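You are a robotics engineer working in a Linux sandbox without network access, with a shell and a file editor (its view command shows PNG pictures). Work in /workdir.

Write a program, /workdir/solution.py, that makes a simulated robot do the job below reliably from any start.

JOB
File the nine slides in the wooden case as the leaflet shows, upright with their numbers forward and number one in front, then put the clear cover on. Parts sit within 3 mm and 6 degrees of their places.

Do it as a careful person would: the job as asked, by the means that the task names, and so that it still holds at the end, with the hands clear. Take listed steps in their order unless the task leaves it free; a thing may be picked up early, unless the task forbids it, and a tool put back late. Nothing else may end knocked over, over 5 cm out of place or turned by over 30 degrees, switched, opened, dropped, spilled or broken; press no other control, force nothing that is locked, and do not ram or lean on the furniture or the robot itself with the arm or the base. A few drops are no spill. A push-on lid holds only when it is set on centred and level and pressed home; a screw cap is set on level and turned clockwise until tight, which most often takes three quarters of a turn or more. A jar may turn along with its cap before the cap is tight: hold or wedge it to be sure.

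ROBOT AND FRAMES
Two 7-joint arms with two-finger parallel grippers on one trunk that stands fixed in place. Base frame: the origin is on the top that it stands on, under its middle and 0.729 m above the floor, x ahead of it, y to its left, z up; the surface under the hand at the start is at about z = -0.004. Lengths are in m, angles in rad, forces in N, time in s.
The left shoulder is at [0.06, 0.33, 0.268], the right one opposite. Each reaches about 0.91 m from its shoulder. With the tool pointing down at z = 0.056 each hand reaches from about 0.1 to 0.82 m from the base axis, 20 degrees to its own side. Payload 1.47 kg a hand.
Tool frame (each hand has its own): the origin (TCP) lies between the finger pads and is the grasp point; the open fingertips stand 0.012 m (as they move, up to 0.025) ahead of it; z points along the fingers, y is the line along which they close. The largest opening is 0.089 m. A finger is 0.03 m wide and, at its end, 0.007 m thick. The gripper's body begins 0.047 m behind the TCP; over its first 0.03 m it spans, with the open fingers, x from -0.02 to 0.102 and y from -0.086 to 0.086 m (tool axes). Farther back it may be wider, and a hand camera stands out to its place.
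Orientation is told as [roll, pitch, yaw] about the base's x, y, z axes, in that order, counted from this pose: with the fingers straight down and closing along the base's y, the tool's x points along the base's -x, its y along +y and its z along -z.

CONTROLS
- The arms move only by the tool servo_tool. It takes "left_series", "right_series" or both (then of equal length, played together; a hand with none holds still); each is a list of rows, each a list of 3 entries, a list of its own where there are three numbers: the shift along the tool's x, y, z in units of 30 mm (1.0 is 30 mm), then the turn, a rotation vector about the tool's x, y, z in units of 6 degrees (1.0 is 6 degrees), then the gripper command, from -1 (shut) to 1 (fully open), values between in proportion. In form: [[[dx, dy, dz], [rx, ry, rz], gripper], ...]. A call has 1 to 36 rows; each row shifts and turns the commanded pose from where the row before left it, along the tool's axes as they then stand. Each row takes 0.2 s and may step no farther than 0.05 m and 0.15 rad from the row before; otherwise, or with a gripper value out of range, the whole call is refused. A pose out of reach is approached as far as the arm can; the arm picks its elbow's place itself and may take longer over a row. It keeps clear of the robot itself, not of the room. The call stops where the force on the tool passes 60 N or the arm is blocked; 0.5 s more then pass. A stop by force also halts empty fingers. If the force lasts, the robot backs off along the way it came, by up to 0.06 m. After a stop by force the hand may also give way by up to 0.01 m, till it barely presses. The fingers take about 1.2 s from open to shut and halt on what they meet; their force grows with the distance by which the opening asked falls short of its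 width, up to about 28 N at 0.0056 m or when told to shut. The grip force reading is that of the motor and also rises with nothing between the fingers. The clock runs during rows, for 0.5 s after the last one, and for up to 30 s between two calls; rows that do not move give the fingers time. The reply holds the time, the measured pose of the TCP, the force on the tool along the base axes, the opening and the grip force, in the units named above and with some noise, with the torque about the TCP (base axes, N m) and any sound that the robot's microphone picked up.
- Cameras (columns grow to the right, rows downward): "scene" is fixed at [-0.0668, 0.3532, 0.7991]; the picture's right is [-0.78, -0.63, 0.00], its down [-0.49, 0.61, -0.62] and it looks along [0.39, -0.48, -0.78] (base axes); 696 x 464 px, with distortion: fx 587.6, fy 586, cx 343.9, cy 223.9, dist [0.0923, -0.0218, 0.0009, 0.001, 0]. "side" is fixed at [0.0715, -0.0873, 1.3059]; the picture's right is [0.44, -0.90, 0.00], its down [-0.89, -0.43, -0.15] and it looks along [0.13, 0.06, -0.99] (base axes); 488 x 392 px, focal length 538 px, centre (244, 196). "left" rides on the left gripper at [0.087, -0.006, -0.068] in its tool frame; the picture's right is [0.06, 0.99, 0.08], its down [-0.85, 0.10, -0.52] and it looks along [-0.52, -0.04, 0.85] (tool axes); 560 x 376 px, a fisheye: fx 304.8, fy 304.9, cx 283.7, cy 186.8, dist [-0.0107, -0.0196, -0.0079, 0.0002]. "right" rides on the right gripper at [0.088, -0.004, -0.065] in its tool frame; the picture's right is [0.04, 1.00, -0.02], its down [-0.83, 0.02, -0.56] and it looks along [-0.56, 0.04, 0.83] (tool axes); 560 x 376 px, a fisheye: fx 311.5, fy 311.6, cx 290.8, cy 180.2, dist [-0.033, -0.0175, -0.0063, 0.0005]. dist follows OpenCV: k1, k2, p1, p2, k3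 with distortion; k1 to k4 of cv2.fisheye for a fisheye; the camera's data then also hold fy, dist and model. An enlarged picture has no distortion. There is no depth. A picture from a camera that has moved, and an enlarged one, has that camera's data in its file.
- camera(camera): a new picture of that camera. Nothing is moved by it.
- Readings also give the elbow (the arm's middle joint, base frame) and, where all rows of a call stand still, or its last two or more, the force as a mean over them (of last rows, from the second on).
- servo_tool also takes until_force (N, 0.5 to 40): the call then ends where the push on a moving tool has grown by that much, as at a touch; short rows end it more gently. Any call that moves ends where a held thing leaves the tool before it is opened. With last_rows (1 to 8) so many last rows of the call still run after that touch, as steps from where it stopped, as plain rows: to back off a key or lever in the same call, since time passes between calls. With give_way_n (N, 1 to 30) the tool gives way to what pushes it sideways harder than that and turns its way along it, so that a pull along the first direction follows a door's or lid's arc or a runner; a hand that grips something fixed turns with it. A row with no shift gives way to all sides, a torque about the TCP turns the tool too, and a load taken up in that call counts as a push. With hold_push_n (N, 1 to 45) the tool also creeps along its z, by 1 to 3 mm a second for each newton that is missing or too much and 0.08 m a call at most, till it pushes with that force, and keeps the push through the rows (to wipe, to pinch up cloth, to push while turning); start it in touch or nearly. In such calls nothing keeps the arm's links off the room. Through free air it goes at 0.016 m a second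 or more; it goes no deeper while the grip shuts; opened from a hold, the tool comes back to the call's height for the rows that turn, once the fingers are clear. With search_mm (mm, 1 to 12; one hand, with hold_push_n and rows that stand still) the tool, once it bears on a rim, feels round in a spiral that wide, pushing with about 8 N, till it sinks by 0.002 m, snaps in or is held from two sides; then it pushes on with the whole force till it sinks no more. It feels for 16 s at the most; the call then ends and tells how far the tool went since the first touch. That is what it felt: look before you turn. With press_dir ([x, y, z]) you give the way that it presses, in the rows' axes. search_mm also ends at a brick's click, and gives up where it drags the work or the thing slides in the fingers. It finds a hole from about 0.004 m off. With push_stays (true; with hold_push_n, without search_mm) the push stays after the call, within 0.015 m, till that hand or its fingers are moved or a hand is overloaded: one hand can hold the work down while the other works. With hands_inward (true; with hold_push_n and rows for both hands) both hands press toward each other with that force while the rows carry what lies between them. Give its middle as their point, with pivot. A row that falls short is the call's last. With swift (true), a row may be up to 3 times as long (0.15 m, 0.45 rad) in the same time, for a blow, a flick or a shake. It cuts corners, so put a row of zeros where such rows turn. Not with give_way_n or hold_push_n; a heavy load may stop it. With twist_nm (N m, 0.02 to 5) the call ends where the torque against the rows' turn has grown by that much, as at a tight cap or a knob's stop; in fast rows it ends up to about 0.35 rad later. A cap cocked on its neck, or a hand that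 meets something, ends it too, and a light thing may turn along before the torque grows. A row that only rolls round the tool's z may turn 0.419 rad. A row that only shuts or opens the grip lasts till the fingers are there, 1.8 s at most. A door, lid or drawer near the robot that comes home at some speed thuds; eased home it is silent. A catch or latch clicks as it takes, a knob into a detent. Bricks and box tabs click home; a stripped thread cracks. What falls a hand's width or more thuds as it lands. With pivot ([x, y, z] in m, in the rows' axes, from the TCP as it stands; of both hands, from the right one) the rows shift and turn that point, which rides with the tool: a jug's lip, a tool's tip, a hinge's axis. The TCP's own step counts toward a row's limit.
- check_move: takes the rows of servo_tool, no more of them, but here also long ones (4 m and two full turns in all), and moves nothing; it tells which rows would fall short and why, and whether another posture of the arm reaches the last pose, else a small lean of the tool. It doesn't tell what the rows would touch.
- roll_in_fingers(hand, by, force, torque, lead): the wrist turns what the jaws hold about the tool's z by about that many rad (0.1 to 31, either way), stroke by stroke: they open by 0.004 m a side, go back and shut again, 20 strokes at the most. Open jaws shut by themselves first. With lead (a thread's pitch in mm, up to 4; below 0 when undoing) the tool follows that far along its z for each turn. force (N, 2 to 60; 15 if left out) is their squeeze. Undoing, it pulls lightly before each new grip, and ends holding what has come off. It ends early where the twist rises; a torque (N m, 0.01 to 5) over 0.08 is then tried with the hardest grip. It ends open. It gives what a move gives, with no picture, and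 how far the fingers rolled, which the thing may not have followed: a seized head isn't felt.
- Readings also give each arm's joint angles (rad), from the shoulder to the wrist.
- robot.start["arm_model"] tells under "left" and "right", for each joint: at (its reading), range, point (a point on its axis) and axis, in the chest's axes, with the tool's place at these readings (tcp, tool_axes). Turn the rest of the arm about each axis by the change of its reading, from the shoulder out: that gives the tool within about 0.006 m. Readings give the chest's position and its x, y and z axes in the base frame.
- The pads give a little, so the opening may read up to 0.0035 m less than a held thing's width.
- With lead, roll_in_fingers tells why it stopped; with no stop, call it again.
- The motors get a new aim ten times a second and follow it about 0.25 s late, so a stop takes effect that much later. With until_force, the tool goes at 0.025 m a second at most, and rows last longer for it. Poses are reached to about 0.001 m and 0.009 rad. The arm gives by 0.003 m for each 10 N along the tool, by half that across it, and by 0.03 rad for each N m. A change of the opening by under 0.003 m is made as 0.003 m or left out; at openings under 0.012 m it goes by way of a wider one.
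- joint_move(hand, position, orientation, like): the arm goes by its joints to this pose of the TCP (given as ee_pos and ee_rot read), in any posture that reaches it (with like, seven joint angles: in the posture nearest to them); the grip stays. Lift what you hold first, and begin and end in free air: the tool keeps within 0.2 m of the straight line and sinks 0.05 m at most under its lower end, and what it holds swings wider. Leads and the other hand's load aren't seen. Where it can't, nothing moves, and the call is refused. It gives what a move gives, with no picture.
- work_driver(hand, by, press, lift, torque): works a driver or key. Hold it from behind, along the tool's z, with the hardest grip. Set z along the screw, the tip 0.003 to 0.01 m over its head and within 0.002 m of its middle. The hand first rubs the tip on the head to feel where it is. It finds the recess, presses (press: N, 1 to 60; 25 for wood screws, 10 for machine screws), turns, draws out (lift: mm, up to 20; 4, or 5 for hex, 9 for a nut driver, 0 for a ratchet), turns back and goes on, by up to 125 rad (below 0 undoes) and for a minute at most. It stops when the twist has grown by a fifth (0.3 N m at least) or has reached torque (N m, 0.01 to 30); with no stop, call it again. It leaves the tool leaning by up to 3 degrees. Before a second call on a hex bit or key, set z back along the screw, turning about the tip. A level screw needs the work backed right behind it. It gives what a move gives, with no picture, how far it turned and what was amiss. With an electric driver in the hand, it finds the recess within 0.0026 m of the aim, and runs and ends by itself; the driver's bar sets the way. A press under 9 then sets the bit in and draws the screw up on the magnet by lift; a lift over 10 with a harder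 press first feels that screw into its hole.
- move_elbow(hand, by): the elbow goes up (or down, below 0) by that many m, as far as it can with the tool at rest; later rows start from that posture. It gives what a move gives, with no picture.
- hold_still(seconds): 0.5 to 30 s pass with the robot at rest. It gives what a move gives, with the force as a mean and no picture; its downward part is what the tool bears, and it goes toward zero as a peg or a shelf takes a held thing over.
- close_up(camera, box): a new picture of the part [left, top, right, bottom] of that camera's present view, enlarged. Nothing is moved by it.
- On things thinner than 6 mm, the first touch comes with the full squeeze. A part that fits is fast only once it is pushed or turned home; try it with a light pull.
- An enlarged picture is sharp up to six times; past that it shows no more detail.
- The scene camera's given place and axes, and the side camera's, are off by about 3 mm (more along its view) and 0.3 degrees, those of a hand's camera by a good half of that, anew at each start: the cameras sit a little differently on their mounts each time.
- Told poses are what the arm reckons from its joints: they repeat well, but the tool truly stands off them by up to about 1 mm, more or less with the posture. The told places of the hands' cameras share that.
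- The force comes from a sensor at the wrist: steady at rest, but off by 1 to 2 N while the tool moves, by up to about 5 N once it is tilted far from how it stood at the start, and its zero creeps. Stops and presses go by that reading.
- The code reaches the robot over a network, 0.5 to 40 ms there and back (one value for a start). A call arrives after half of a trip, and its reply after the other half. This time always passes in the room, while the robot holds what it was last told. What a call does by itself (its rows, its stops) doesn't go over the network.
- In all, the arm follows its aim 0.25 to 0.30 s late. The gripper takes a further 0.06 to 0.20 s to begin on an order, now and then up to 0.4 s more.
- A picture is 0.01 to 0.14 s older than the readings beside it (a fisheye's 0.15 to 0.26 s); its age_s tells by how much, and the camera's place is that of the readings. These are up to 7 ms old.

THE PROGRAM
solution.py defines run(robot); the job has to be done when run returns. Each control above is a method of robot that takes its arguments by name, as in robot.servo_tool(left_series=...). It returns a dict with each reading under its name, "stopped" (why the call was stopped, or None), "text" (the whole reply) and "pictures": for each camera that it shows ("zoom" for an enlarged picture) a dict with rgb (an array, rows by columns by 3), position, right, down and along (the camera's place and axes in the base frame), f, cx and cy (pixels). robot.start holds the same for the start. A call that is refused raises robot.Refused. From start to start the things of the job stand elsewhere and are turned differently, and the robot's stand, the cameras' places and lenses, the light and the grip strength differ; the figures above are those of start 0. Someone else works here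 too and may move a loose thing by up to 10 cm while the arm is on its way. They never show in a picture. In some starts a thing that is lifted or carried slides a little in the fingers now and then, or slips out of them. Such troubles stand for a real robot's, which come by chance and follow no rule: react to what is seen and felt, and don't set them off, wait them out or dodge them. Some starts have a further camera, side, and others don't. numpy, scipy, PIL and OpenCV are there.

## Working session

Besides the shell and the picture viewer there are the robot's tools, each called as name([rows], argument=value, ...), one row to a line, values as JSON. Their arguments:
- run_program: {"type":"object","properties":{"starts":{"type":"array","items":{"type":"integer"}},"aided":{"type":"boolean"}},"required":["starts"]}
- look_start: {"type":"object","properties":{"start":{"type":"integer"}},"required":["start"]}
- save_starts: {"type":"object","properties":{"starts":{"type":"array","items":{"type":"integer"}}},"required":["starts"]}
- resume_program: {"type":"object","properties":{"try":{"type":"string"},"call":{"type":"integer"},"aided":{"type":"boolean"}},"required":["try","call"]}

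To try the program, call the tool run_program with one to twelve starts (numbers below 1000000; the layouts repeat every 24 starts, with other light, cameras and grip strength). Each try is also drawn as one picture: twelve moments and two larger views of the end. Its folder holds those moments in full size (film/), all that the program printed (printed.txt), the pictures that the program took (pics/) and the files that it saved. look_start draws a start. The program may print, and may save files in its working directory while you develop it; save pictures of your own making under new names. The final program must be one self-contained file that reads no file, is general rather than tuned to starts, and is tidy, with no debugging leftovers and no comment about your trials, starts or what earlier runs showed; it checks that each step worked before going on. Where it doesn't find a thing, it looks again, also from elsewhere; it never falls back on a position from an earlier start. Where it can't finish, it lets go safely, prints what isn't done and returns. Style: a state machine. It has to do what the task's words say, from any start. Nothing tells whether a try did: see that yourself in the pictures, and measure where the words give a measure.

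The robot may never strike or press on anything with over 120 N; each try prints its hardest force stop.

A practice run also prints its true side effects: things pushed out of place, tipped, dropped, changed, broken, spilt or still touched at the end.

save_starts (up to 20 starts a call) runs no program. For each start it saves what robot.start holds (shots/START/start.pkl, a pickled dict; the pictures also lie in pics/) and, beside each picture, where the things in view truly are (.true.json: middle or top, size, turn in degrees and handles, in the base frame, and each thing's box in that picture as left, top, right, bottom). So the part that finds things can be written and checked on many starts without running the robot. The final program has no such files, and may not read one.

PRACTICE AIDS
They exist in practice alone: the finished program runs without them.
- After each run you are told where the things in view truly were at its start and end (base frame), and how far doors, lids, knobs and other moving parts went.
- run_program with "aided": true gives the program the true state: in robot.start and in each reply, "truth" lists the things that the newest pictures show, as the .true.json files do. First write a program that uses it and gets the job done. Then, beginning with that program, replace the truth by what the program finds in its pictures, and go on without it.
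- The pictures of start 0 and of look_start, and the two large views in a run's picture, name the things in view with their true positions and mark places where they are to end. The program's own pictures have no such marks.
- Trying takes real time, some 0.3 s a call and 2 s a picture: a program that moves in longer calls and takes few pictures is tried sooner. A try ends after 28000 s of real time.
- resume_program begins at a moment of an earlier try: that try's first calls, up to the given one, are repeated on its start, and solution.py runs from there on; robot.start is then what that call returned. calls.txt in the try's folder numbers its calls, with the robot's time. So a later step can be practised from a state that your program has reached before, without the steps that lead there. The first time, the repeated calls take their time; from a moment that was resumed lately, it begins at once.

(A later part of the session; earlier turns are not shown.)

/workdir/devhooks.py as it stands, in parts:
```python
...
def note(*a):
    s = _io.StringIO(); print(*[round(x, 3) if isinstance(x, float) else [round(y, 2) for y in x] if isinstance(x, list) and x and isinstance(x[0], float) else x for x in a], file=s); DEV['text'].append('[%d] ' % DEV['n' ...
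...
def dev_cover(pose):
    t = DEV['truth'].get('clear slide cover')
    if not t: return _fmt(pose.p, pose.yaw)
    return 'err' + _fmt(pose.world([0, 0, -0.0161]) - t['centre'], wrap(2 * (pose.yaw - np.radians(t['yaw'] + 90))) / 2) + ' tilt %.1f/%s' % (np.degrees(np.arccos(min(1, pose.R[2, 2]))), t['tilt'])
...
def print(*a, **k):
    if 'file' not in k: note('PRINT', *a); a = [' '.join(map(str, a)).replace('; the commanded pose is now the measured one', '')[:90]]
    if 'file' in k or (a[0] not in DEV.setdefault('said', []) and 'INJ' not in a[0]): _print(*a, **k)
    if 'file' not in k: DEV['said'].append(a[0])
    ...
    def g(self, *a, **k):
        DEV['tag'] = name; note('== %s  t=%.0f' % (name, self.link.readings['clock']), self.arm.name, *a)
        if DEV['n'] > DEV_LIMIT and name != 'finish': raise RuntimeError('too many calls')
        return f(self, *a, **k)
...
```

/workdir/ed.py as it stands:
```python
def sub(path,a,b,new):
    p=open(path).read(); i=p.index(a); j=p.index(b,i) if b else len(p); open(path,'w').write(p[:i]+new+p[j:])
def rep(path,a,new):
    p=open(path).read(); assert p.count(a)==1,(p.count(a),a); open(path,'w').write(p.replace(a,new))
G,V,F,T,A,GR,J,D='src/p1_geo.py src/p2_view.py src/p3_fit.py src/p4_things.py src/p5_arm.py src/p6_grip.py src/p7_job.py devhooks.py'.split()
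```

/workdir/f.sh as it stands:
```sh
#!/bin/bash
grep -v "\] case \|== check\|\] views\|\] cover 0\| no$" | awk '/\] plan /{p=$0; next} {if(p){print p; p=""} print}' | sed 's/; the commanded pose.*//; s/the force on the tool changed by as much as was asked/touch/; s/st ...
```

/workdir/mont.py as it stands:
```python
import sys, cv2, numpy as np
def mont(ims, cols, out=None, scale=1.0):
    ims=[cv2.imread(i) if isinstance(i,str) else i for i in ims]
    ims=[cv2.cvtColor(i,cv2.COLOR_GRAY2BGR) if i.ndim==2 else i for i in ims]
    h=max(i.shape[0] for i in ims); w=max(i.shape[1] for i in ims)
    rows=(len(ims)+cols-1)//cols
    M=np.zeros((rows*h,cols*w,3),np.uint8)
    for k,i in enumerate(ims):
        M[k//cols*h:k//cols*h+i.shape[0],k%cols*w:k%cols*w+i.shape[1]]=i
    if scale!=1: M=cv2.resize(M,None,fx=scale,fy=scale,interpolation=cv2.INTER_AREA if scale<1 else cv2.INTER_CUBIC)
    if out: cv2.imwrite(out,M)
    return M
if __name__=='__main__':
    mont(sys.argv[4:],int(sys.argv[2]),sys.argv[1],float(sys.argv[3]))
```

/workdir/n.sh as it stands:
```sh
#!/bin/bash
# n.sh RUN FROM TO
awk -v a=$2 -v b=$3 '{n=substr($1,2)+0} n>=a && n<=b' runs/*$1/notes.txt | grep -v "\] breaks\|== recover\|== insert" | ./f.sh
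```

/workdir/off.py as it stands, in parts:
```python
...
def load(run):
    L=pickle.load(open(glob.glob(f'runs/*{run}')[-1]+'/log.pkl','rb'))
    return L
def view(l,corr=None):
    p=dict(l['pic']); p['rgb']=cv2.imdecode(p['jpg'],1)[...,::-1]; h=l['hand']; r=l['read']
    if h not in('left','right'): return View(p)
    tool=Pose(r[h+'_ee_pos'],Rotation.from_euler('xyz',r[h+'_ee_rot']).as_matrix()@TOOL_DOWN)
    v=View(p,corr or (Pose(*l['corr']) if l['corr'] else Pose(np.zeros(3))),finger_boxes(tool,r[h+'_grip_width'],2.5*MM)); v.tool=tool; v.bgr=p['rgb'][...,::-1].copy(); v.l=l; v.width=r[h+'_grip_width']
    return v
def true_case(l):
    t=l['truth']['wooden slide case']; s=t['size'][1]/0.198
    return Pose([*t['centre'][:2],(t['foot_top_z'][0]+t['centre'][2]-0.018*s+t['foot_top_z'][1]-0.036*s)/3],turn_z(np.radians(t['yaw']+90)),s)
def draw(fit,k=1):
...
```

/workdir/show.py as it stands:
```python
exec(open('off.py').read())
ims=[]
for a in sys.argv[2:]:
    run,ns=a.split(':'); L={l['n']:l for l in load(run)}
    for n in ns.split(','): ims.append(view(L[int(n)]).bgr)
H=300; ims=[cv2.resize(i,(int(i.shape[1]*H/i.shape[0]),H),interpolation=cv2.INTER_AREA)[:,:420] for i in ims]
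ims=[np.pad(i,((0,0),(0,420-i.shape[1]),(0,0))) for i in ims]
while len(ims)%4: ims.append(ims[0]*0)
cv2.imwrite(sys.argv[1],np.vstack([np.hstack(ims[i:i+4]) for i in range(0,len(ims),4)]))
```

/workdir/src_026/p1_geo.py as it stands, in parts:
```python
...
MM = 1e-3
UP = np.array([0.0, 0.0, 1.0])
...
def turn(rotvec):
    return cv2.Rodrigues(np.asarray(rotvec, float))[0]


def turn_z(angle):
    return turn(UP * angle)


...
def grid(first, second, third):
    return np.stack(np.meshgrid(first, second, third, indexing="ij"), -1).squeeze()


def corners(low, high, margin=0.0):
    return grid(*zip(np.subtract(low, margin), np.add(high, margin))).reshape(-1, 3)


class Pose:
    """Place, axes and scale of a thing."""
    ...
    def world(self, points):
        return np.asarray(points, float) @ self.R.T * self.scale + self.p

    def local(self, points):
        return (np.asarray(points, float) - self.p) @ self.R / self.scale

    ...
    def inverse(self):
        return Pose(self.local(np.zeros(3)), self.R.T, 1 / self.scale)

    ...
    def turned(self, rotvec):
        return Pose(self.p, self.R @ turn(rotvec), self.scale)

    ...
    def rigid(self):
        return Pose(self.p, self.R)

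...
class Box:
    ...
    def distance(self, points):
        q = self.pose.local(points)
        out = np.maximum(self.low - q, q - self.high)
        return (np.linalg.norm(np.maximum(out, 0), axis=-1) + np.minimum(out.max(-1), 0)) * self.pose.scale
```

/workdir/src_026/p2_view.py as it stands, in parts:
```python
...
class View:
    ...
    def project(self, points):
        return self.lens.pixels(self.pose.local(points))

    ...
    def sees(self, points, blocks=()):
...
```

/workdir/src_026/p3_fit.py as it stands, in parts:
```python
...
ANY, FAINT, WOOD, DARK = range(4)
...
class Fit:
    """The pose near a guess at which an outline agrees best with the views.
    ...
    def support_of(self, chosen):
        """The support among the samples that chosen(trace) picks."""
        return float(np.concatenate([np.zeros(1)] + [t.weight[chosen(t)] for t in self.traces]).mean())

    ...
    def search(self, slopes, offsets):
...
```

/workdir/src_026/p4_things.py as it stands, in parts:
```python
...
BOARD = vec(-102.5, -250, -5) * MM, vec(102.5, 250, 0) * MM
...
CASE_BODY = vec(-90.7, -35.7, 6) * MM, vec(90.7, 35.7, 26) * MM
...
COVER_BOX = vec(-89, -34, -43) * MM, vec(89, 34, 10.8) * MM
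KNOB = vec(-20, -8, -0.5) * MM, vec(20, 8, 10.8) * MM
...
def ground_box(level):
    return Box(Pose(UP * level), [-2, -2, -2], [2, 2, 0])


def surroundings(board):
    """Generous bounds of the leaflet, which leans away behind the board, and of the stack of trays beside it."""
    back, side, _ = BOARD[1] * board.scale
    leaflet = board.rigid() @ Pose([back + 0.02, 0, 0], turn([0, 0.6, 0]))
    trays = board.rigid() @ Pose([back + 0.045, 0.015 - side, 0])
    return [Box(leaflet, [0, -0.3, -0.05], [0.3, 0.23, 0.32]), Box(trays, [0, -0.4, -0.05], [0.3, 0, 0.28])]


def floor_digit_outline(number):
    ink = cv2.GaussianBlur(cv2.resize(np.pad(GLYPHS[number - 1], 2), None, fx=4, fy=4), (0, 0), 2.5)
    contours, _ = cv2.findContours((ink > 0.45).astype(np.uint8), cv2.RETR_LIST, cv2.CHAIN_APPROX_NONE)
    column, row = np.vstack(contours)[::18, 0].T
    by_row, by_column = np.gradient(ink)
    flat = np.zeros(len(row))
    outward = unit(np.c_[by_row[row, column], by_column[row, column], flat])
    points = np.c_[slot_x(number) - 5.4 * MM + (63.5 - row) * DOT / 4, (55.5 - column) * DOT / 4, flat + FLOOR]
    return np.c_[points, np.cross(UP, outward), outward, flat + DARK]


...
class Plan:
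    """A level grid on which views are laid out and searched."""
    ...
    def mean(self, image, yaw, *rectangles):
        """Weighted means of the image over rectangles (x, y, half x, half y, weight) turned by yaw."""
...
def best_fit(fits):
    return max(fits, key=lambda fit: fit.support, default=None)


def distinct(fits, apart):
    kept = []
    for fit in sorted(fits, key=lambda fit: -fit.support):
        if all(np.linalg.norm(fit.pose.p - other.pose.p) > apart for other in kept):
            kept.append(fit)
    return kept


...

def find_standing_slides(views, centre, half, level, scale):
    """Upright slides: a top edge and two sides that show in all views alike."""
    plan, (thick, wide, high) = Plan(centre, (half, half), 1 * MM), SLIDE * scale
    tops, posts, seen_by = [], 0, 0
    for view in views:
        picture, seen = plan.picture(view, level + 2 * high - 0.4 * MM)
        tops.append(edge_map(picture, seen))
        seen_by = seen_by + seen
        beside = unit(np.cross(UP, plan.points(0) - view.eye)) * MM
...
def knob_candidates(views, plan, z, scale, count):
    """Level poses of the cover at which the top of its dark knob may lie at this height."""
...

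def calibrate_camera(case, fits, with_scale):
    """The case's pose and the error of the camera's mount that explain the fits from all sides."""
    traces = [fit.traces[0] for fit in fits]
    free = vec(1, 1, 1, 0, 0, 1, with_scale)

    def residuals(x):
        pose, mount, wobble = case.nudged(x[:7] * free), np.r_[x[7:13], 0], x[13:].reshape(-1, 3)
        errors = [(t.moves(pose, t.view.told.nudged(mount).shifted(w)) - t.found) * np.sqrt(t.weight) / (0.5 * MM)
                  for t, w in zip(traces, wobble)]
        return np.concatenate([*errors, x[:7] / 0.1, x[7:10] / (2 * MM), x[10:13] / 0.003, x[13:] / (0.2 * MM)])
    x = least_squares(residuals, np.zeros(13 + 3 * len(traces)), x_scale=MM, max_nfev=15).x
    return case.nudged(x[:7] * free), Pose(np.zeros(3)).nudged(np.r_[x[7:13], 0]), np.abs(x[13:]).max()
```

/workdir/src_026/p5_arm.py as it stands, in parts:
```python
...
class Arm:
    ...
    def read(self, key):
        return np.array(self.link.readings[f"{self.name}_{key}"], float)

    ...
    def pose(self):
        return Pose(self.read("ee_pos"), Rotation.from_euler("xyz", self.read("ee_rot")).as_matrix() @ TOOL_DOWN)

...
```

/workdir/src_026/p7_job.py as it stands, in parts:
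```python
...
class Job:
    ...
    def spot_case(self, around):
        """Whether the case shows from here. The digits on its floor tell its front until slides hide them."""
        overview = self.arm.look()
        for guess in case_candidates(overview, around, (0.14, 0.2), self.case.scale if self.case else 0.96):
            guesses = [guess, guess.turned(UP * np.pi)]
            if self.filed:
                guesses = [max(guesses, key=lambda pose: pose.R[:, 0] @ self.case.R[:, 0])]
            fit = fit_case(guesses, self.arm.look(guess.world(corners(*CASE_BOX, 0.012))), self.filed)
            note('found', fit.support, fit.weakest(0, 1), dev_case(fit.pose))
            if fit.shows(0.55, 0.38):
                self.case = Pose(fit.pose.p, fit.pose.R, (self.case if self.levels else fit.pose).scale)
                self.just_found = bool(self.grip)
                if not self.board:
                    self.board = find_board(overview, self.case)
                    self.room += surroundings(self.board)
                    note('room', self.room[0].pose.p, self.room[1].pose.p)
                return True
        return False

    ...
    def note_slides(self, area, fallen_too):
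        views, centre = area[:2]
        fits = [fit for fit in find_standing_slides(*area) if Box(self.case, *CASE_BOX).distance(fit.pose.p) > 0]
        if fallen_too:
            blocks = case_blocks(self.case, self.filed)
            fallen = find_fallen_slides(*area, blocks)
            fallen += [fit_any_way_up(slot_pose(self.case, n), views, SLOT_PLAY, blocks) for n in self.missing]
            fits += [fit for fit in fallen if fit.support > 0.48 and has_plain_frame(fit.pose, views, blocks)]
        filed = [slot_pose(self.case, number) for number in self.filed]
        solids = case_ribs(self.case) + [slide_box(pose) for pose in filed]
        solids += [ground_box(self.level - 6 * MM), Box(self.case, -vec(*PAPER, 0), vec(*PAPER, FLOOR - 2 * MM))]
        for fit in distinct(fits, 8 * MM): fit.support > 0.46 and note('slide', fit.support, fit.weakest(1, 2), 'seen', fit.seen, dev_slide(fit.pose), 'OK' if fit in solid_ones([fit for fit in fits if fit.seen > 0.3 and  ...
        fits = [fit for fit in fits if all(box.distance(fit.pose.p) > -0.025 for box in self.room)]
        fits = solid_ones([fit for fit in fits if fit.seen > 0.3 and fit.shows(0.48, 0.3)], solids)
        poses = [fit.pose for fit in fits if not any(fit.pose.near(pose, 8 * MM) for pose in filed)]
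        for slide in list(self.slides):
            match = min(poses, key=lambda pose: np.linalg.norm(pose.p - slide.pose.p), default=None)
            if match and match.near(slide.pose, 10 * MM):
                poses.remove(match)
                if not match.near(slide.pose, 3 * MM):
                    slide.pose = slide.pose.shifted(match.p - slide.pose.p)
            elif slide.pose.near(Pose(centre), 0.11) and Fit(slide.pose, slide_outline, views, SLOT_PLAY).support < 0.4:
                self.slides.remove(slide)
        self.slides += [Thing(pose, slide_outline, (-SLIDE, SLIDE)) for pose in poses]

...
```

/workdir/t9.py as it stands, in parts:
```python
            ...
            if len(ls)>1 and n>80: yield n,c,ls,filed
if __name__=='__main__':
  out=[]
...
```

```bash
cd /workdir && cat > t19.py <<'E'
exec(open('off.py').read())
def find_leaflet(view, board):
    back = BOARD[1][0] * board.scale
    line = grid([-4 * MM, 4 * MM], np.linspace(-0.14, 0.12, 60), [-5 * MM])
    def contrast(foot):
        points = foot.world(line)
        colours = view.colours(points)
        table, paper = colours.min(-1) / (colours.max(-1) + 0.05)
        return ((paper - table) * view.sees(points).all(0)).mean()
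    feet = [board.rigid() @ Pose([back + gap, 0, 0], turn_z(yaw)) for gap in np.arange(30, 100, 2) * MM for yaw in np.radians(np.arange(-9, 10))]
    foot = max(feet, key=contrast)
    return foot, contrast(foot)
seen=set()
for d in sorted(glob.glob('runs/0[12]*_start*/log.pkl'),reverse=True):
    s=d.split('start')[1].split('/')[0]
    if s in seen or d<'runs/014': continue
    L=pickle.load(open(d,'rb')); T={}
    for l in L[:14]: T.update(l['truth'])
    l=[l for l in L if l['tag']=='find_case']
    if not l or 'slide sorting board' not in T or 'lecture slide leaflet' not in T: continue
    seen.add(s)
    b,lf=T['slide sorting board'],T['lecture slide leaflet']
    board=Pose([*b['centre'][:2],b['foot_top_z'][1]],turn_z(np.radians(b['yaw']+90)),max(b['size'])/0.5)
    true=Pose([*lf['centre'][:2],board.p[2]],turn_z(np.radians(lf['yaw']+90)))@Pose([-0.0965,0,0])
    t0=time.time(); foot,c=find_leaflet(view(l[0]),board)
    print(s,'gap %.0f y %.0f err %.0f dyaw %.0f c %.2f'%((board.rigid().local(true.p)[0]-0.1025*board.scale)*1e3,board.rigid().local(true.p)[1]*1e3,true.local(foot.p)[0]*1e3,np.degrees(foot.yaw-true.yaw),c),end=' | ' if len(seen)%3 else '\n')
print(time.time()-t0)
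E
python3 t19.py
```

```text
113 gap 61 y -15 err -8 dyaw -0 c 0.48 | 9 gap 70 y -44 err -5 dyaw -1 c 0.37 | 4 gap 79 y -17 err -5 dyaw -0 c 0.10
15 gap 37 y -24 err -4 dyaw -0 c 0.15 | 1 gap 41 y -26 err -0 dyaw -0 c 0.24 | 7 gap 77 y -32 err -5 dyaw 0 c 0.11
33 gap 70 y -44 err -3 dyaw -0 c 0.08 | 32 gap 38 y -11 err 1 dyaw -1 c 0.43 | 21 gap 53 y 3 err -3 dyaw -0 c 0.58
10 gap 55 y -43 err -5 dyaw 0 c 0.47 | 47 gap 44 y -43 err -2 dyaw 0 c 0.41 | 25 gap 41 y -26 err -2 dyaw -0 c 0.54
43 gap 33 y -25 err -2 dyaw 0 c 0.54 | 42 gap 48 y -32 err -3 dyaw -0 c 0.51 | 39 gap 37 y -24 err -6 dyaw -0 c 0.08
35 gap 31 y -8 err -1 dyaw 0 c 0.50 | 31 gap 77 y -32 err 1 dyaw 0 c 0.11 | 5 gap 42 y -48 err -5 dyaw 1 c 0.15
20 gap 44 y -41 err -1 dyaw -1 c 0.51 | 2 gap 55 y -29 err -1 dyaw -1 c 0.44 | 17 gap 61 y -15 err -2 dyaw -1 c 0.51
14 gap 56 y -63 err -2 dyaw -0 c 0.13 | 0 gap 38 y -32 err 1 dyaw -1 c 0.41 | 3 gap 63 y -53 err -3 dyaw 0 c 0.46
12 gap 82 y -47 err -8 dyaw 0 c 0.38 | 16 gap 62 y -54 err -2 dyaw -1 c 0.45 | 0.2177889347076416
```

```bash
cd /workdir && python3 - <<'E'
import pickle,glob,re
for d in sorted(glob.glob('runs/0[12]*_start*/notes.txt')):
    m=re.search(r'\[(\d+)\] PRINT (put_cover: INJ.*|take_cover: stopped.{20}|put_cover: stopped.{20})',open(d).read())
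    if m:
        L=pickle.load(open(d.replace('notes.txt','log.pkl'),'rb')); n=int(m.group(1))
        l=[l for l in L if l['n']>n+8 and l['truth'].get('clear slide cover',{}).get('n',0)>n]
        if l: t=l[0]['truth']['clear slide cover']; print(d[5:16],m.group(2)[:28],t['centre'],t['tilt'],[x['n'] for x in l[:3]], 'FAILED' if 'Not done' in open(d).read() else '')
E
./n.sh 026_start4 869 1130 | grep -v "board\|case too" | cut -c1-150 | head -40; sed -n 146,152p src/p4_things.py; sed -n 190,224p src/p4_things.py; sed -n 405,433p src/p4_things.py
```

```text
013_start1/ put_cover: stopped in row 7  [0.319, 0.081, 0.036] 170 [575, 580, 583] FAILED
018_start35 take_cover: stopped in row 6 [0.301, -0.104, 0.031] 0 [514, 519, 522] 
019_start10 put_cover: INJ cover 0.6 [0.277, -0.234, 0.031] 155 [894, 899, 904] FAILED
019_start25 put_cover: INJ cover 0.6 [0.308, -0.145, 0.029] 155 [941, 946, 951] FAILED
019_start47 put_cover: INJ cover 0.5 [0.306, -0.048, 0.029] 0 [782, 787, 790] 
022_start10 put_cover: INJ cover 0.5 [0.308, -0.176, 0.03] 0 [824, 829, 832] 
022_start21 put_cover: INJ cover 0.2 [0.268, 0.012, 0.026] 4 [807, 812, 815] 
022_start32 put_cover: INJ cover 0.9 [0.278, -0.025, 0.054] 3 [762, 767, 770] 
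022_start33 put_cover: INJ cover 0.2 [0.309, -0.064, 0.032] 0 [887, 892, 895] 
025_start1/ put_cover: INJ cover 0.4 [0.312, -0.103, 0.031] 4 [1146, 1151, 1154] 
026_start15 put_cover: INJ cover 0.3 [0.327, -0.181, 0.024] 4 [980, 985, 988] 
026_start4/ put_cover: INJ cover 0.9 [0.278, -0.202, 0.031] 155 [881, 886, 891] FAILED
026_start9/ take_cover: stopped in row 5 [0.314, -0.092, 0.032] 0 [698, 703, 706] 
[869] PRINT put_cover: INJ cover 0.9
[871] == survey t=1295 right [ 0.29 -0.1 0. ]
[888] == survey t=1323 left [0.29 0.08 0. ]
[903] == survey t=1348 right [ 0.29 -0.24 0. ]
[918] == survey t=1374 left [ 0.29 -0.08 0. ]
[931] == survey t=1394 left [0.29 0.22 0. ]
[946] == survey t=1423 right [ 0.24 -0.36 0. ]
[961] == survey t=1448 left [0.19 0.04 0. ]
[976] == survey t=1474 right [ 0.19 -0.2 0. ]
[989] == take_cover t=1494 right
[989] plan right 3.67 room -2.958 49.941 w 0.068 [ 0. 0. -9.] lean 0.683 yaw 1.384
[998] fit [0.29, 0.27, 0.49] 0.237 seen 0.37 err(64.5 101.2 -4.7 | 86.8) tilt 39.2/155
[998] PRINT take_cover: it is no longer where it was
[999] == survey t=1507 right [ 0.34 -0.1 0. ]
[1014] == survey t=1536 left [0.29 0.08 0. ]
[1029] == survey t=1560 right [ 0.29 -0.24 0. ]
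[1044] == survey t=1585 left [ 0.29 -0.08 0. ]
[1057] == survey t=1605 left [0.29 0.22 0. ]
[1072] == survey t=1632 right [ 0.24 -0.36 0. ]
[1087] == survey t=1657 left [0.19 0.04 0. ]
[1102] == survey t=1682 right [ 0.19 -0.2 0. ]
[1115] == take_cover t=1700 right
[1115] plan right 0.926 room 10.932 80.742 w 0.016 [ 0. 0. 26.49] lean 0.252 yaw 1.385
[1126] fit [0.26, 0.29, 0.26] 0.063 seen 0.971 err(43.9 107.1 37.5 | 86.2) tilt 12.4/155
[1126] PRINT take_cover: it is no longer where it was
[1127] == survey t=1721 right [ 0.32 -0.1 0. ]
def knob_outline(eye):
    return box_outline(*KNOB, eye, DARK, 1.2 * MM, radius=1.5 * MM)


def cover_outline(eye):
    return np.vstack([knob_outline(eye), box_outline(*COVER_BODY, eye, FAINT, 4 * MM)])

class Plan:
    """A level grid on which views are laid out and searched."""

    def __init__(self, centre, half, step):
        self.step = step
        self.xs, self.ys = (np.arange(c - h, c + h, step) for c, h in zip(centre, half))

    def points(self, z):
        return grid(self.xs, self.ys, [z])

    def picture(self, view, z):
        points = self.points(z)
        seen = cv2.resize(view.sees(points[::4, ::4]).astype(np.float32), points.shape[1::-1])
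        return view.colours(points), (seen > 0.99).astype(np.float32)

    def mean(self, image, yaw, *rectangles):
        """Weighted means of the image over rectangles (x, y, half x, half y, weight) turned by yaw."""
        extent = int(max(np.hypot(abs(x) + a, abs(y) + b) for x, y, a, b, _ in rectangles) / self.step) + 1
        span = np.arange(-extent, extent + 1) * self.step
        local, kernel = grid(span, span, [0]) @ turn_z(yaw), 0
        for x, y, a, b, weight in rectangles:
            inside = np.clip((vec(a, b) - np.abs(local[..., :2] - [x, y])) / self.step + 0.5, 0, 1).prod(-1)
            kernel = kernel + weight * inside / inside.sum()
        return cv2.filter2D(image.astype(np.float32), -1, kernel.astype(np.float32), borderType=cv2.BORDER_CONSTANT)

    def best(self, score_at, yaws, count, apart, z):
        """The places and yaws with the highest scores."""
        top, top_yaw = np.full((len(self.xs), len(self.ys)), -np.inf), np.zeros((len(self.xs), len(self.ys)))
        for yaw in yaws:
            score = score_at(yaw)
            top, top_yaw = np.maximum(top, score), np.where(score > top, yaw, top_yaw)
        rows, columns = np.nonzero(top == ndimage.maximum_filter(top, 1 + 2 * int(apart / self.step)))
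        order = np.argsort(-top[rows, columns])[:count]
        return [(vec(self.xs[i], self.ys[j], z), top_yaw[i, j]) for i, j in zip(rows[order], columns[order])]

def knob_candidates(views, plan, z, scale, count):
    """Level poses of the cover at which the top of its dark knob may lie at this height."""
    laid = [plan.picture(view, z) for view in views]
    light = np.log(np.max([picture.max(-1) * seen for picture, seen in laid], axis=0) + 0.1)
    light[sum(seen for _, seen in laid) < 2] = np.median(light)
    x, y, top = KNOB[1] * scale
    sides = [side for k in (-1, 1) for side in ((0, k * (y + 5 * MM), x, 3 * MM), (k * (x + 5 * MM), 0, 3 * MM, y))]

    def score_at(yaw):
        return np.min([plan.mean(light, yaw, (0, 0, x - MM, y - MM, -1), (*side, 1)) for side in sides], axis=0)
    guesses = plan.best(score_at, np.radians(np.arange(-90, 90, 7.5)), count, 0.015, z - top)
    return [Pose(p, turn_z(yaw), scale) for p, yaw in guesses]


def find_cover(views, centre, half, level, scale, fallen_too):
    """The cover as it stands on the board, or else as it leans on something. None if it does not show."""
    def plain(fit):
        return len(fit.traces) > 1 and fit.support > 0.35 and fit.support_of(lambda trace: trace.kinds == DARK) > 0.6
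    plan, height = Plan(centre, (half, half), 1.5 * MM), np.ptp(COVER_BOX, axis=0)[2] * scale
    fits = [Fit(guess, cover_outline, views, [0.004, 0.003, 0.005, 0, 0, 0.12, 0])
            for guess in knob_candidates(views, plan, level + height, scale, 5)]
    if fallen_too and not any(map(plain, fits)):
        knobs = [Fit(guess, knob_outline, views, [0.004, 0.004, 0.007, 0.4, 0.3, 0.12, 0])
                 for z in np.arange(0.045, 0.125, 0.012) for guess in knob_candidates(views, plan, level + z, scale, 3)]
        fits = [Fit(knob.pose.turned([roll, 0, 0]), cover_outline, views, [0.003, 0.004, 0.004, 0.17, 0.12, 0.07, 0],
                    reach=0.01) for knob in distinct(knobs, 0.02)[:3] for roll in np.linspace(-0.6, 0.6, 5)]
    note('cover', best_fit(fits).support, best_fit(fits).support_of(lambda trace: trace.kinds == DARK), dev_cover(best_fit(fits).pose))
    return best_fit(filter(plain, fits))
```

```bash
cd /workdir && python3 show.py v/b.png 026_start4:908,913,918 013_start1:575 019_start10:894,899 019_start25:941,946
```

```text
Traceback (most recent call last):
  File "/workdir/show.py", line 5, in <module>
    for n in ns.split(','): ims.append(view(L[int(n)]).bgr)
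                                            ~^^^^^^^^
KeyError: 908
```

View /workdir/v/b.png

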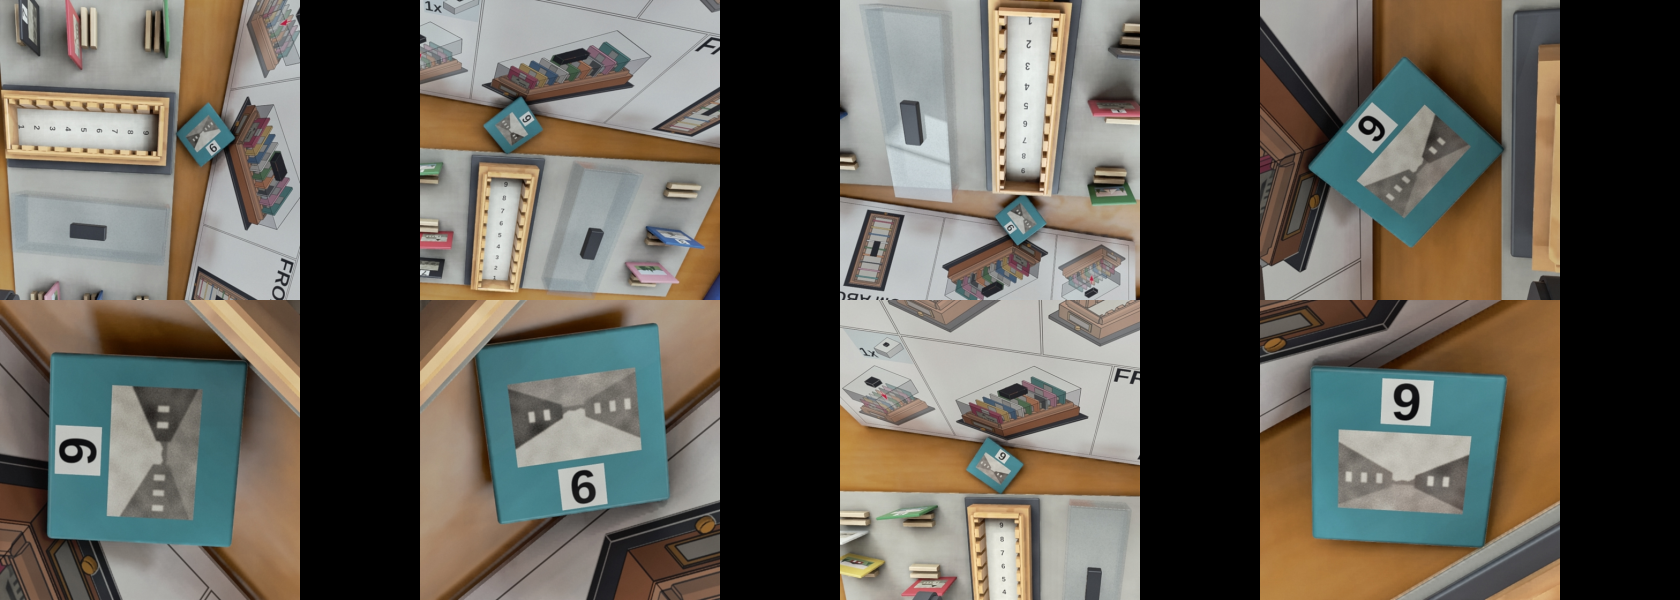

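```bash
cd /workdir && sed -i 's/view(L\[int(n)\])/view(L[min(L,key=lambda k:abs(k-int(n)))])/' show.py && rm v/b.png && python3 show.py v/b.png 026_start4:908,913,918 013_start1:575 019_start10:894,899 019_start25:941,946
```

```text
(no output)
```

View /workdir/v/b.png

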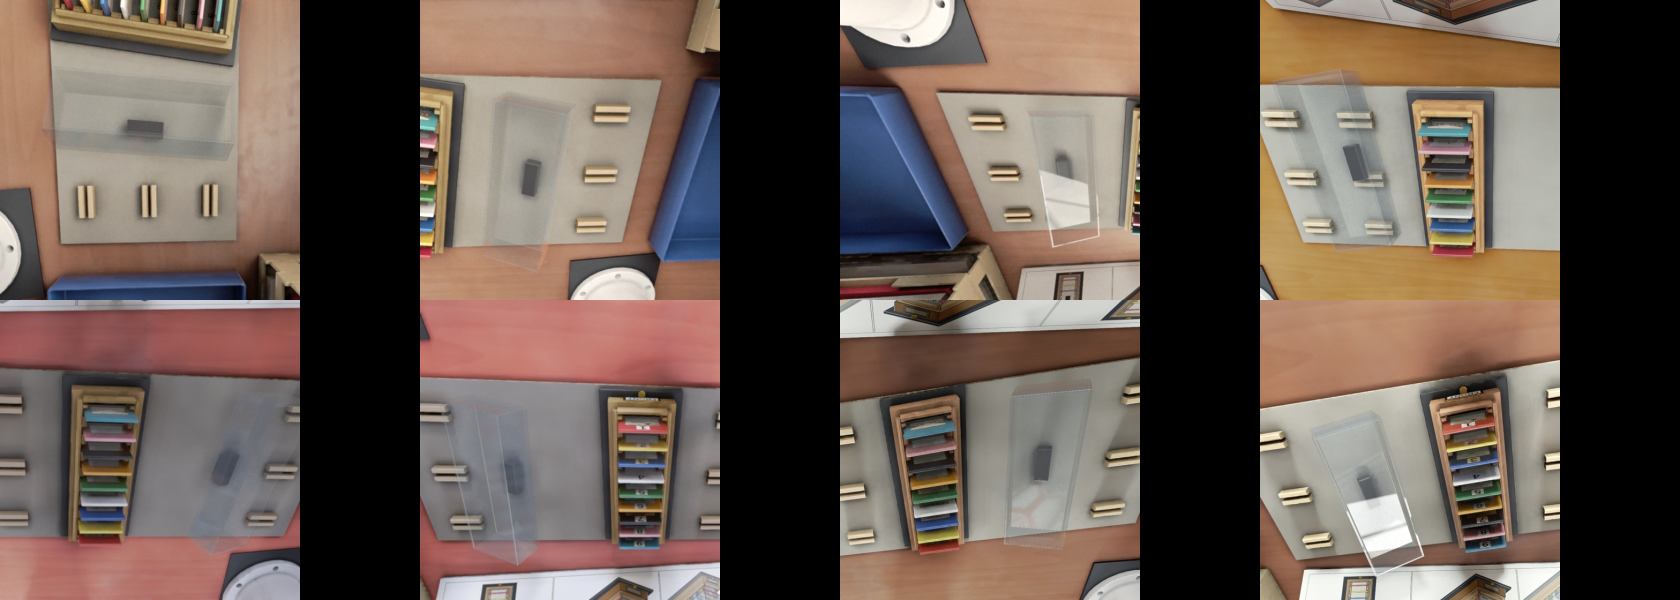

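```bash
cd /workdir && python3 - <<'E'
from ed import *
sub(T,'def surroundings(board):','def floor_digit_outline','''def surroundings(board, foot):
    """Generous bounds of the leaflet, which leans away from its foot, and of the stack of trays beside it."""
    back, side, _ = BOARD[1] * board.scale
    leaflet = foot @ Pose([-0.016, 0, 0], turn([0, 0.6, 0]))
    trays = board.rigid() @ Pose([back + 0.045, 0.015 - side, 0])
    return [Box(leaflet, [0, -0.3, -0.05], [0.3, 0.23, 0.32]), Box(trays, [0, -0.4, -0.05], [0.3, 0, 0.28])]


''')
rep(T,'def find_standing_slides(','''def find_leaflet(view, board):
    """The leaflet's foot: the line behind the board at which the coloured table meets white paper."""
    beside = grid([-3 * MM, 3 * MM], np.linspace(-0.14, 0.12, 60), [BOARD[0][2]])

    def merit(foot):
        points = foot.world(beside)
        colours = view.colours(points)
        table, paper = colours.min(-1) / (colours.max(-1) + 0.05)
        return ((paper - table) * view.sees(points).all(0)).mean() - 0.3 * board.local(foot.p)[0]
    return max((board.rigid() @ Pose([BOARD[1][0] * board.scale + gap, 0, 0], turn_z(yaw))
                for gap in np.arange(24, 100, 2) * MM for yaw in np.radians(np.arange(-9, 10))), key=merit)


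def find_standing_slides(''')
rep(J,'surroundings(self.board)','surroundings(self.board, find_leaflet(overview, self.board))')
rep(J,'box.distance(fit.pose.p) > -0.025','box.distance(fit.pose.p) > -0.017')
sub(T,'def find_cover(','def calibrate_camera','''def tumbled_covers(views, plan, level, scale, solids):
    """Fits of the cover, rolled any way about its length, round the likeliest knobs."""
    knobs = [Fit(guess, knob_outline, views, [0.004, 0.004, 0.007, 0.4, 0.3, 0.12, 0])
             for z in np.arange(0.009, 0.125, 0.012) for guess in knob_candidates(views, plan, level + z, scale, 4)]
    knobs = [knob for knob in knobs if len(knob.traces) > 1 and all(box.distance(knob.pose.p) > 0 for box in solids)]
    to_middle = Pose(UP * KNOB[1][2] / 2)
    guesses = [(knob.pose @ to_middle).turned([roll, 0, 0]) @ to_middle.inverse()
               for knob in distinct(knobs, 0.02)[:3] for roll in np.radians(np.arange(0, 360, 15))]
    return [Fit(guess, cover_outline, views, [0.003, 0.004, 0.004, 0.17, 0.12, 0.07, 0], reach=0.01)
            for guess in guesses if guess.world(corners(*COVER_BOX))[:, 2].min() > level - 0.02]


def find_cover(views, centre, half, level, scale, solids):
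    """The cover as it stands on the board or, if solids are given, as it lies among them. None if it does not show."""
    def plain(fit):
        return len(fit.traces) > 1 and fit.support > 0.35 and fit.support_of(lambda trace: trace.kinds == DARK) > 0.6
    plan, height = Plan(centre, (half, half), 1.5 * MM), np.ptp(COVER_BOX, axis=0)[2] * scale
    fits = [Fit(guess, cover_outline, views, [0.004, 0.003, 0.005, 0, 0, 0.12, 0])
            for guess in knob_candidates(views, plan, level + height, scale, 5)]
    if solids and not any(map(plain, fits)):
        fits += tumbled_covers(views, plan, level, scale, solids)
    note('cover', best_fit(fits).support, best_fit(fits).support_of(lambda trace: trace.kinds == DARK), dev_cover(best_fit(fits).pose))
    return best_fit(filter(plain, fits))


''')
E
cat > t20.py <<'E'
exec(open('off.py').read())
import re
def cases():
    for d in sorted(glob.glob('runs/0[12]*_start*/notes.txt')):
        txt=open(d).read()
        m=re.search(r'\[(\d+)\] PRINT (put_cover: INJ.*|take_cover: stopped.{20}|put_cover: stopped.{20})',txt)
        if not m: continue
        L=pickle.load(open(d.replace('notes.txt','log.pkl'),'rb')); n=int(m.group(1)); k=0
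        for s in re.finditer(r'\[(\d+)\] == survey .*?\[(.*?)\]',txt):
            a=int(s.group(1))
            if a<n or k>=(5 if 'Not done' in txt else 1): continue
            ls=[l for l in L if a<l['n']<a+19 and l['tag']=='survey'][:3]
            if len(ls)<2: continue
            k+=1; c=np.array(s.group(2).split(),float); case=true_case(ls[-1]); c[2]=case.p[2]
            yield d[5:16]+str(a),ls,c,case,ls[-1]['truth']['clear slide cover']
import os
if not os.path.exists('cov.pkl'): pickle.dump([(a,b,c,(d.p,d.R,d.scale),e) for a,b,c,d,e in cases()],open('cov.pkl','wb'))
C=pickle.load(open('cov.pkl','rb'))
def desc(f,t): return '%.2f k%.2f f%.2f e%.0f t%.0f'%(f.support,f.support_of(lambda tr:tr.kinds==DARK),f.support_of(lambda tr:tr.kinds==FAINT),np.linalg.norm(f.pose.world([0,0,-0.0161])-t['centre'])*1e3,np.degrees(np.arccos(f.pose.R[2,2])))
if __name__=='__main__':
  for name,ls,c,case,t in C:
    case=Pose(*case); views=[view(l) for l in ls]; t0=time.time()
    solids=[Box(case,CASE_BODY[0],[*CASE_BODY[1][:2],0.058]),ground_box(case.p[2]-0.012)]
    fits=tumbled_covers(views,Plan(c,(0.15,0.15),1.5*MM),case.p[2],case.scale,solids)
    fits.sort(key=lambda f:-f.support)
    good=[f for f in fits if np.linalg.norm(f.pose.world([0,0,-0.0161])-t['centre'])<0.005]; bad=[f for f in fits if f not in good]
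    print(name,len(views),'d%.0f'%(np.abs(c-t['centre'])[:2].max()*1e3),'T',t['tilt'],'| good',good and desc(good[0],t),'| bad',bad and desc(bad[0],t),'%.0fs'%(time.time()-t0))
E
python3 t20.py
```

```text
013_start1/567 3 d81 T 170 | good [] | bad 0.36 k0.44 f0.30 e155 t148 5s
013_start1/580 3 d49 T 170 | good [] | bad 0.44 k0.46 f0.38 e220 t126 3s
013_start1/595 3 d271 T 170 | good [] | bad 0.37 k0.47 f0.26 e317 t149 5s
013_start1/610 3 d111 T 170 | good [] | bad 0.33 k0.46 f0.23 e127 t118 5s
013_start1/623 3 d189 T 170 | good [] | bad 0.24 k0.30 f0.18 e95 t116 3s
018_start35506 3 d4 T 0 | good 0.50 k0.73 f0.35 e1 t0 | bad 0.35 k0.69 f0.13 e23 t67 5s
019_start10884 3 d114 T 155 | good [] | bad 0.32 k0.30 f0.34 e154 t110 5s
019_start10901 3 d314 T 155 | good [] | bad 0.29 k0.28 f0.30 e282 t110 5s
019_start10916 3 d13 T 155 | good [] | bad 0.31 k0.20 f0.50 e187 t108 5s
019_start10931 3 d154 T 155 | good [] | bad 0.41 k0.36 f0.45 e220 t79 6s
019_start10944 3 d454 T 155 | good [] | bad 0.23 k0.30 f0.15 e335 t173 5s
019_start25933 3 d75 T 155 | good [] | bad 0.35 k0.36 f0.33 e130 t109 6s
019_start25948 3 d285 T 155 | good [] | bad 0.52 k0.56 f0.37 e188 t117 4s
019_start25971 3 d135 T 155 | good [] | bad 0.34 k0.43 f0.24 e148 t77 6s
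019_start25984 3 d285 T 155 | good [] | bad 0.27 k0.23 f0.31 e219 t38 5s
019_start25999 3 d35 T 155 | good [] | bad 0.39 k0.35 f0.43 e119 t47 5s
019_start47774 3 d18 T 0 | good 0.70 k0.92 f0.55 e1 t1 | bad 0.45 k0.91 f0.14 e41 t177 6s
022_start10814 3 d36 T 0 | good 0.53 k0.69 f0.42 e0 t0 | bad 0.40 k0.74 f0.16 e40 t177 5s
022_start21799 3 d2 T 4 | good 0.67 k0.80 f0.59 e1 t5 | bad 0.44 k0.86 f0.16 e40 t179 5s
022_start32752 3 d12 T 3 | good 0.72 k0.78 f0.68 e1 t3 | bad 0.49 k0.73 f0.32 e39 t177 4s
022_start33879 3 d16 T 0 | good 0.67 k0.87 f0.53 e1 t0 | bad 0.47 k0.88 f0.19 e42 t179 5s
025_start1/1138 3 d13 T 4 | good 0.72 k0.92 f0.60 e1 t5 | bad 0.46 k0.81 f0.21 e41 t176 4s
026_start15970 3 d7 T 4 | good 0.59 k0.77 f0.47 e1 t5 | bad 0.43 k0.62 f0.30 e7 t21 5s
026_start4/871 3 d102 T 155 | good [] | bad 0.33 k0.51 f0.20 e133 t71 5s
026_start4/888 3 d282 T 155 | good [] | bad 0.44 k0.32 f0.54 e154 t165 3s
026_start4/903 3 d38 T 155 | good [] | bad 0.39 k0.47 f0.33 e214 t39 4s
026_start4/918 3 d122 T 155 | good [] | bad 0.31 k0.48 f0.20 e126 t56 5s
026_start4/931 3 d422 T 155 | good [] | bad 0.31 k0.39 f0.21 e499 t154 3s
026_start9/690 3 d4 T 0 | good 0.54 k0.83 f0.35 e1 t0 | bad 0.36 k0.49 f0.23 e116 t82 5s
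```

```bash
cd /workdir && cat > t21.py <<'E'
__name__='x'
exec(open('t20.py').read())
ims=[]
for name,ls,c,case,t in C:
    if t['tilt']<100 or np.abs(c-t['centre'])[:2].max()>0.12: continue
    case=Pose(*case); views=[view(l) for l in ls]; plan=Plan(c,(0.15,0.15),1.5*MM)
    fs=[]
    for s in (-1,1):
        R=turn_z(np.radians(t['yaw']+90))@turn([s*np.radians(t['tilt']),0,0]); g=Pose(t['centre'],R,case.scale)@Pose([0,0,0.0161])
        fs.append(Fit(g,cover_outline,views,[0.004,0.004,0.004,0.17,0.12,0.07,0],reach=0.01))
    f=best_fit(fs); k=f.pose.world([0,0,0.0054])
    out=[]
    for z in (0.009,0.021):
        cs=knob_candidates(views,plan,case.p[2]+z,case.scale,40)
        r=[i for i,g in enumerate(cs) if np.linalg.norm((g.p-k)[:2])<0.012]
        if r:
            kf=Fit(cs[r[0]],knob_outline,views,[0.004,0.004,0.007,0.4,0.3,0.12,0]); out.append((r[0],round(kf.support,2),round(1e3*np.linalg.norm(kf.pose.world([0,0,0.0054])-k))))
    print(name,desc(f,t),np.round(f.supports,2),'kz %.0f'%((k[2]-case.p[2])*1e3),out)
    if np.abs(c-t['centre'])[:2].max()<0.05:
        for im,tr in zip(draw(f),f.traces):
            u=tr.view.project(f.pose.world(corners(*COVER_BOX,0.01))); a=np.maximum(u.min(0),0).astype(int); b=u.max(0).astype(int); im=im[a[1]:b[1],a[0]:b[0]]
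            if im.shape[1]>im.shape[0]: im=np.rot90(im)
            ims.append(cv2.resize(np.ascontiguousarray(im),(240,400),interpolation=cv2.INTER_AREA))
cv2.imwrite('v/c.png',np.vstack([np.hstack(ims[:6]),np.hstack(ims[6:12])]))
E
python3 t21.py
```

```text
013_start1/567 0.54 k0.62 f0.49 e1 t171 [0.56 0.63 0.43] kz 13 [(24, 0.61, 0), (16, 0.59, 0)]
013_start1/580 0.50 k0.39 f0.57 e2 t173 [0.43 0.54 0.53] kz 11 [(8, 0.57, 3), (10, 0.57, 3)]
013_start1/610 0.44 k0.51 f0.39 e2 t174 [0.57 0.45 0.34] kz 12 [(20, 0.49, 3), (17, 0.31, 2)]
019_start10884 0.29 k0.28 f0.30 e1 t155 [0.27 0.33 0.28] kz 9 [(16, 0.31, 1), (14, 0.24, 5)]
019_start10916 0.39 k0.40 f0.38 e1 t155 [0.49 0.39 0.29] kz 9 [(7, 0.35, 3), (5, 0.32, 3)]
019_start25933 0.48 k0.43 f0.51 e2 t155 [0.57 0.54 0.33] kz 9 [(10, 0.31, 9)]
019_start25999 0.52 k0.59 f0.48 e1 t155 [0.54 0.57 0.46] kz 8 [(6, 0.18, 6), (6, 0.15, 12)]
026_start4/871 0.42 k0.43 f0.42 e0 t155 [0.4  0.48 0.4 ] kz 9 []
026_start4/903 0.40 k0.50 f0.34 e0 t155 [0.46 0.46 0.3 ] kz 8 [(1, 0.25, 10), (5, 0.1, 11)]
```

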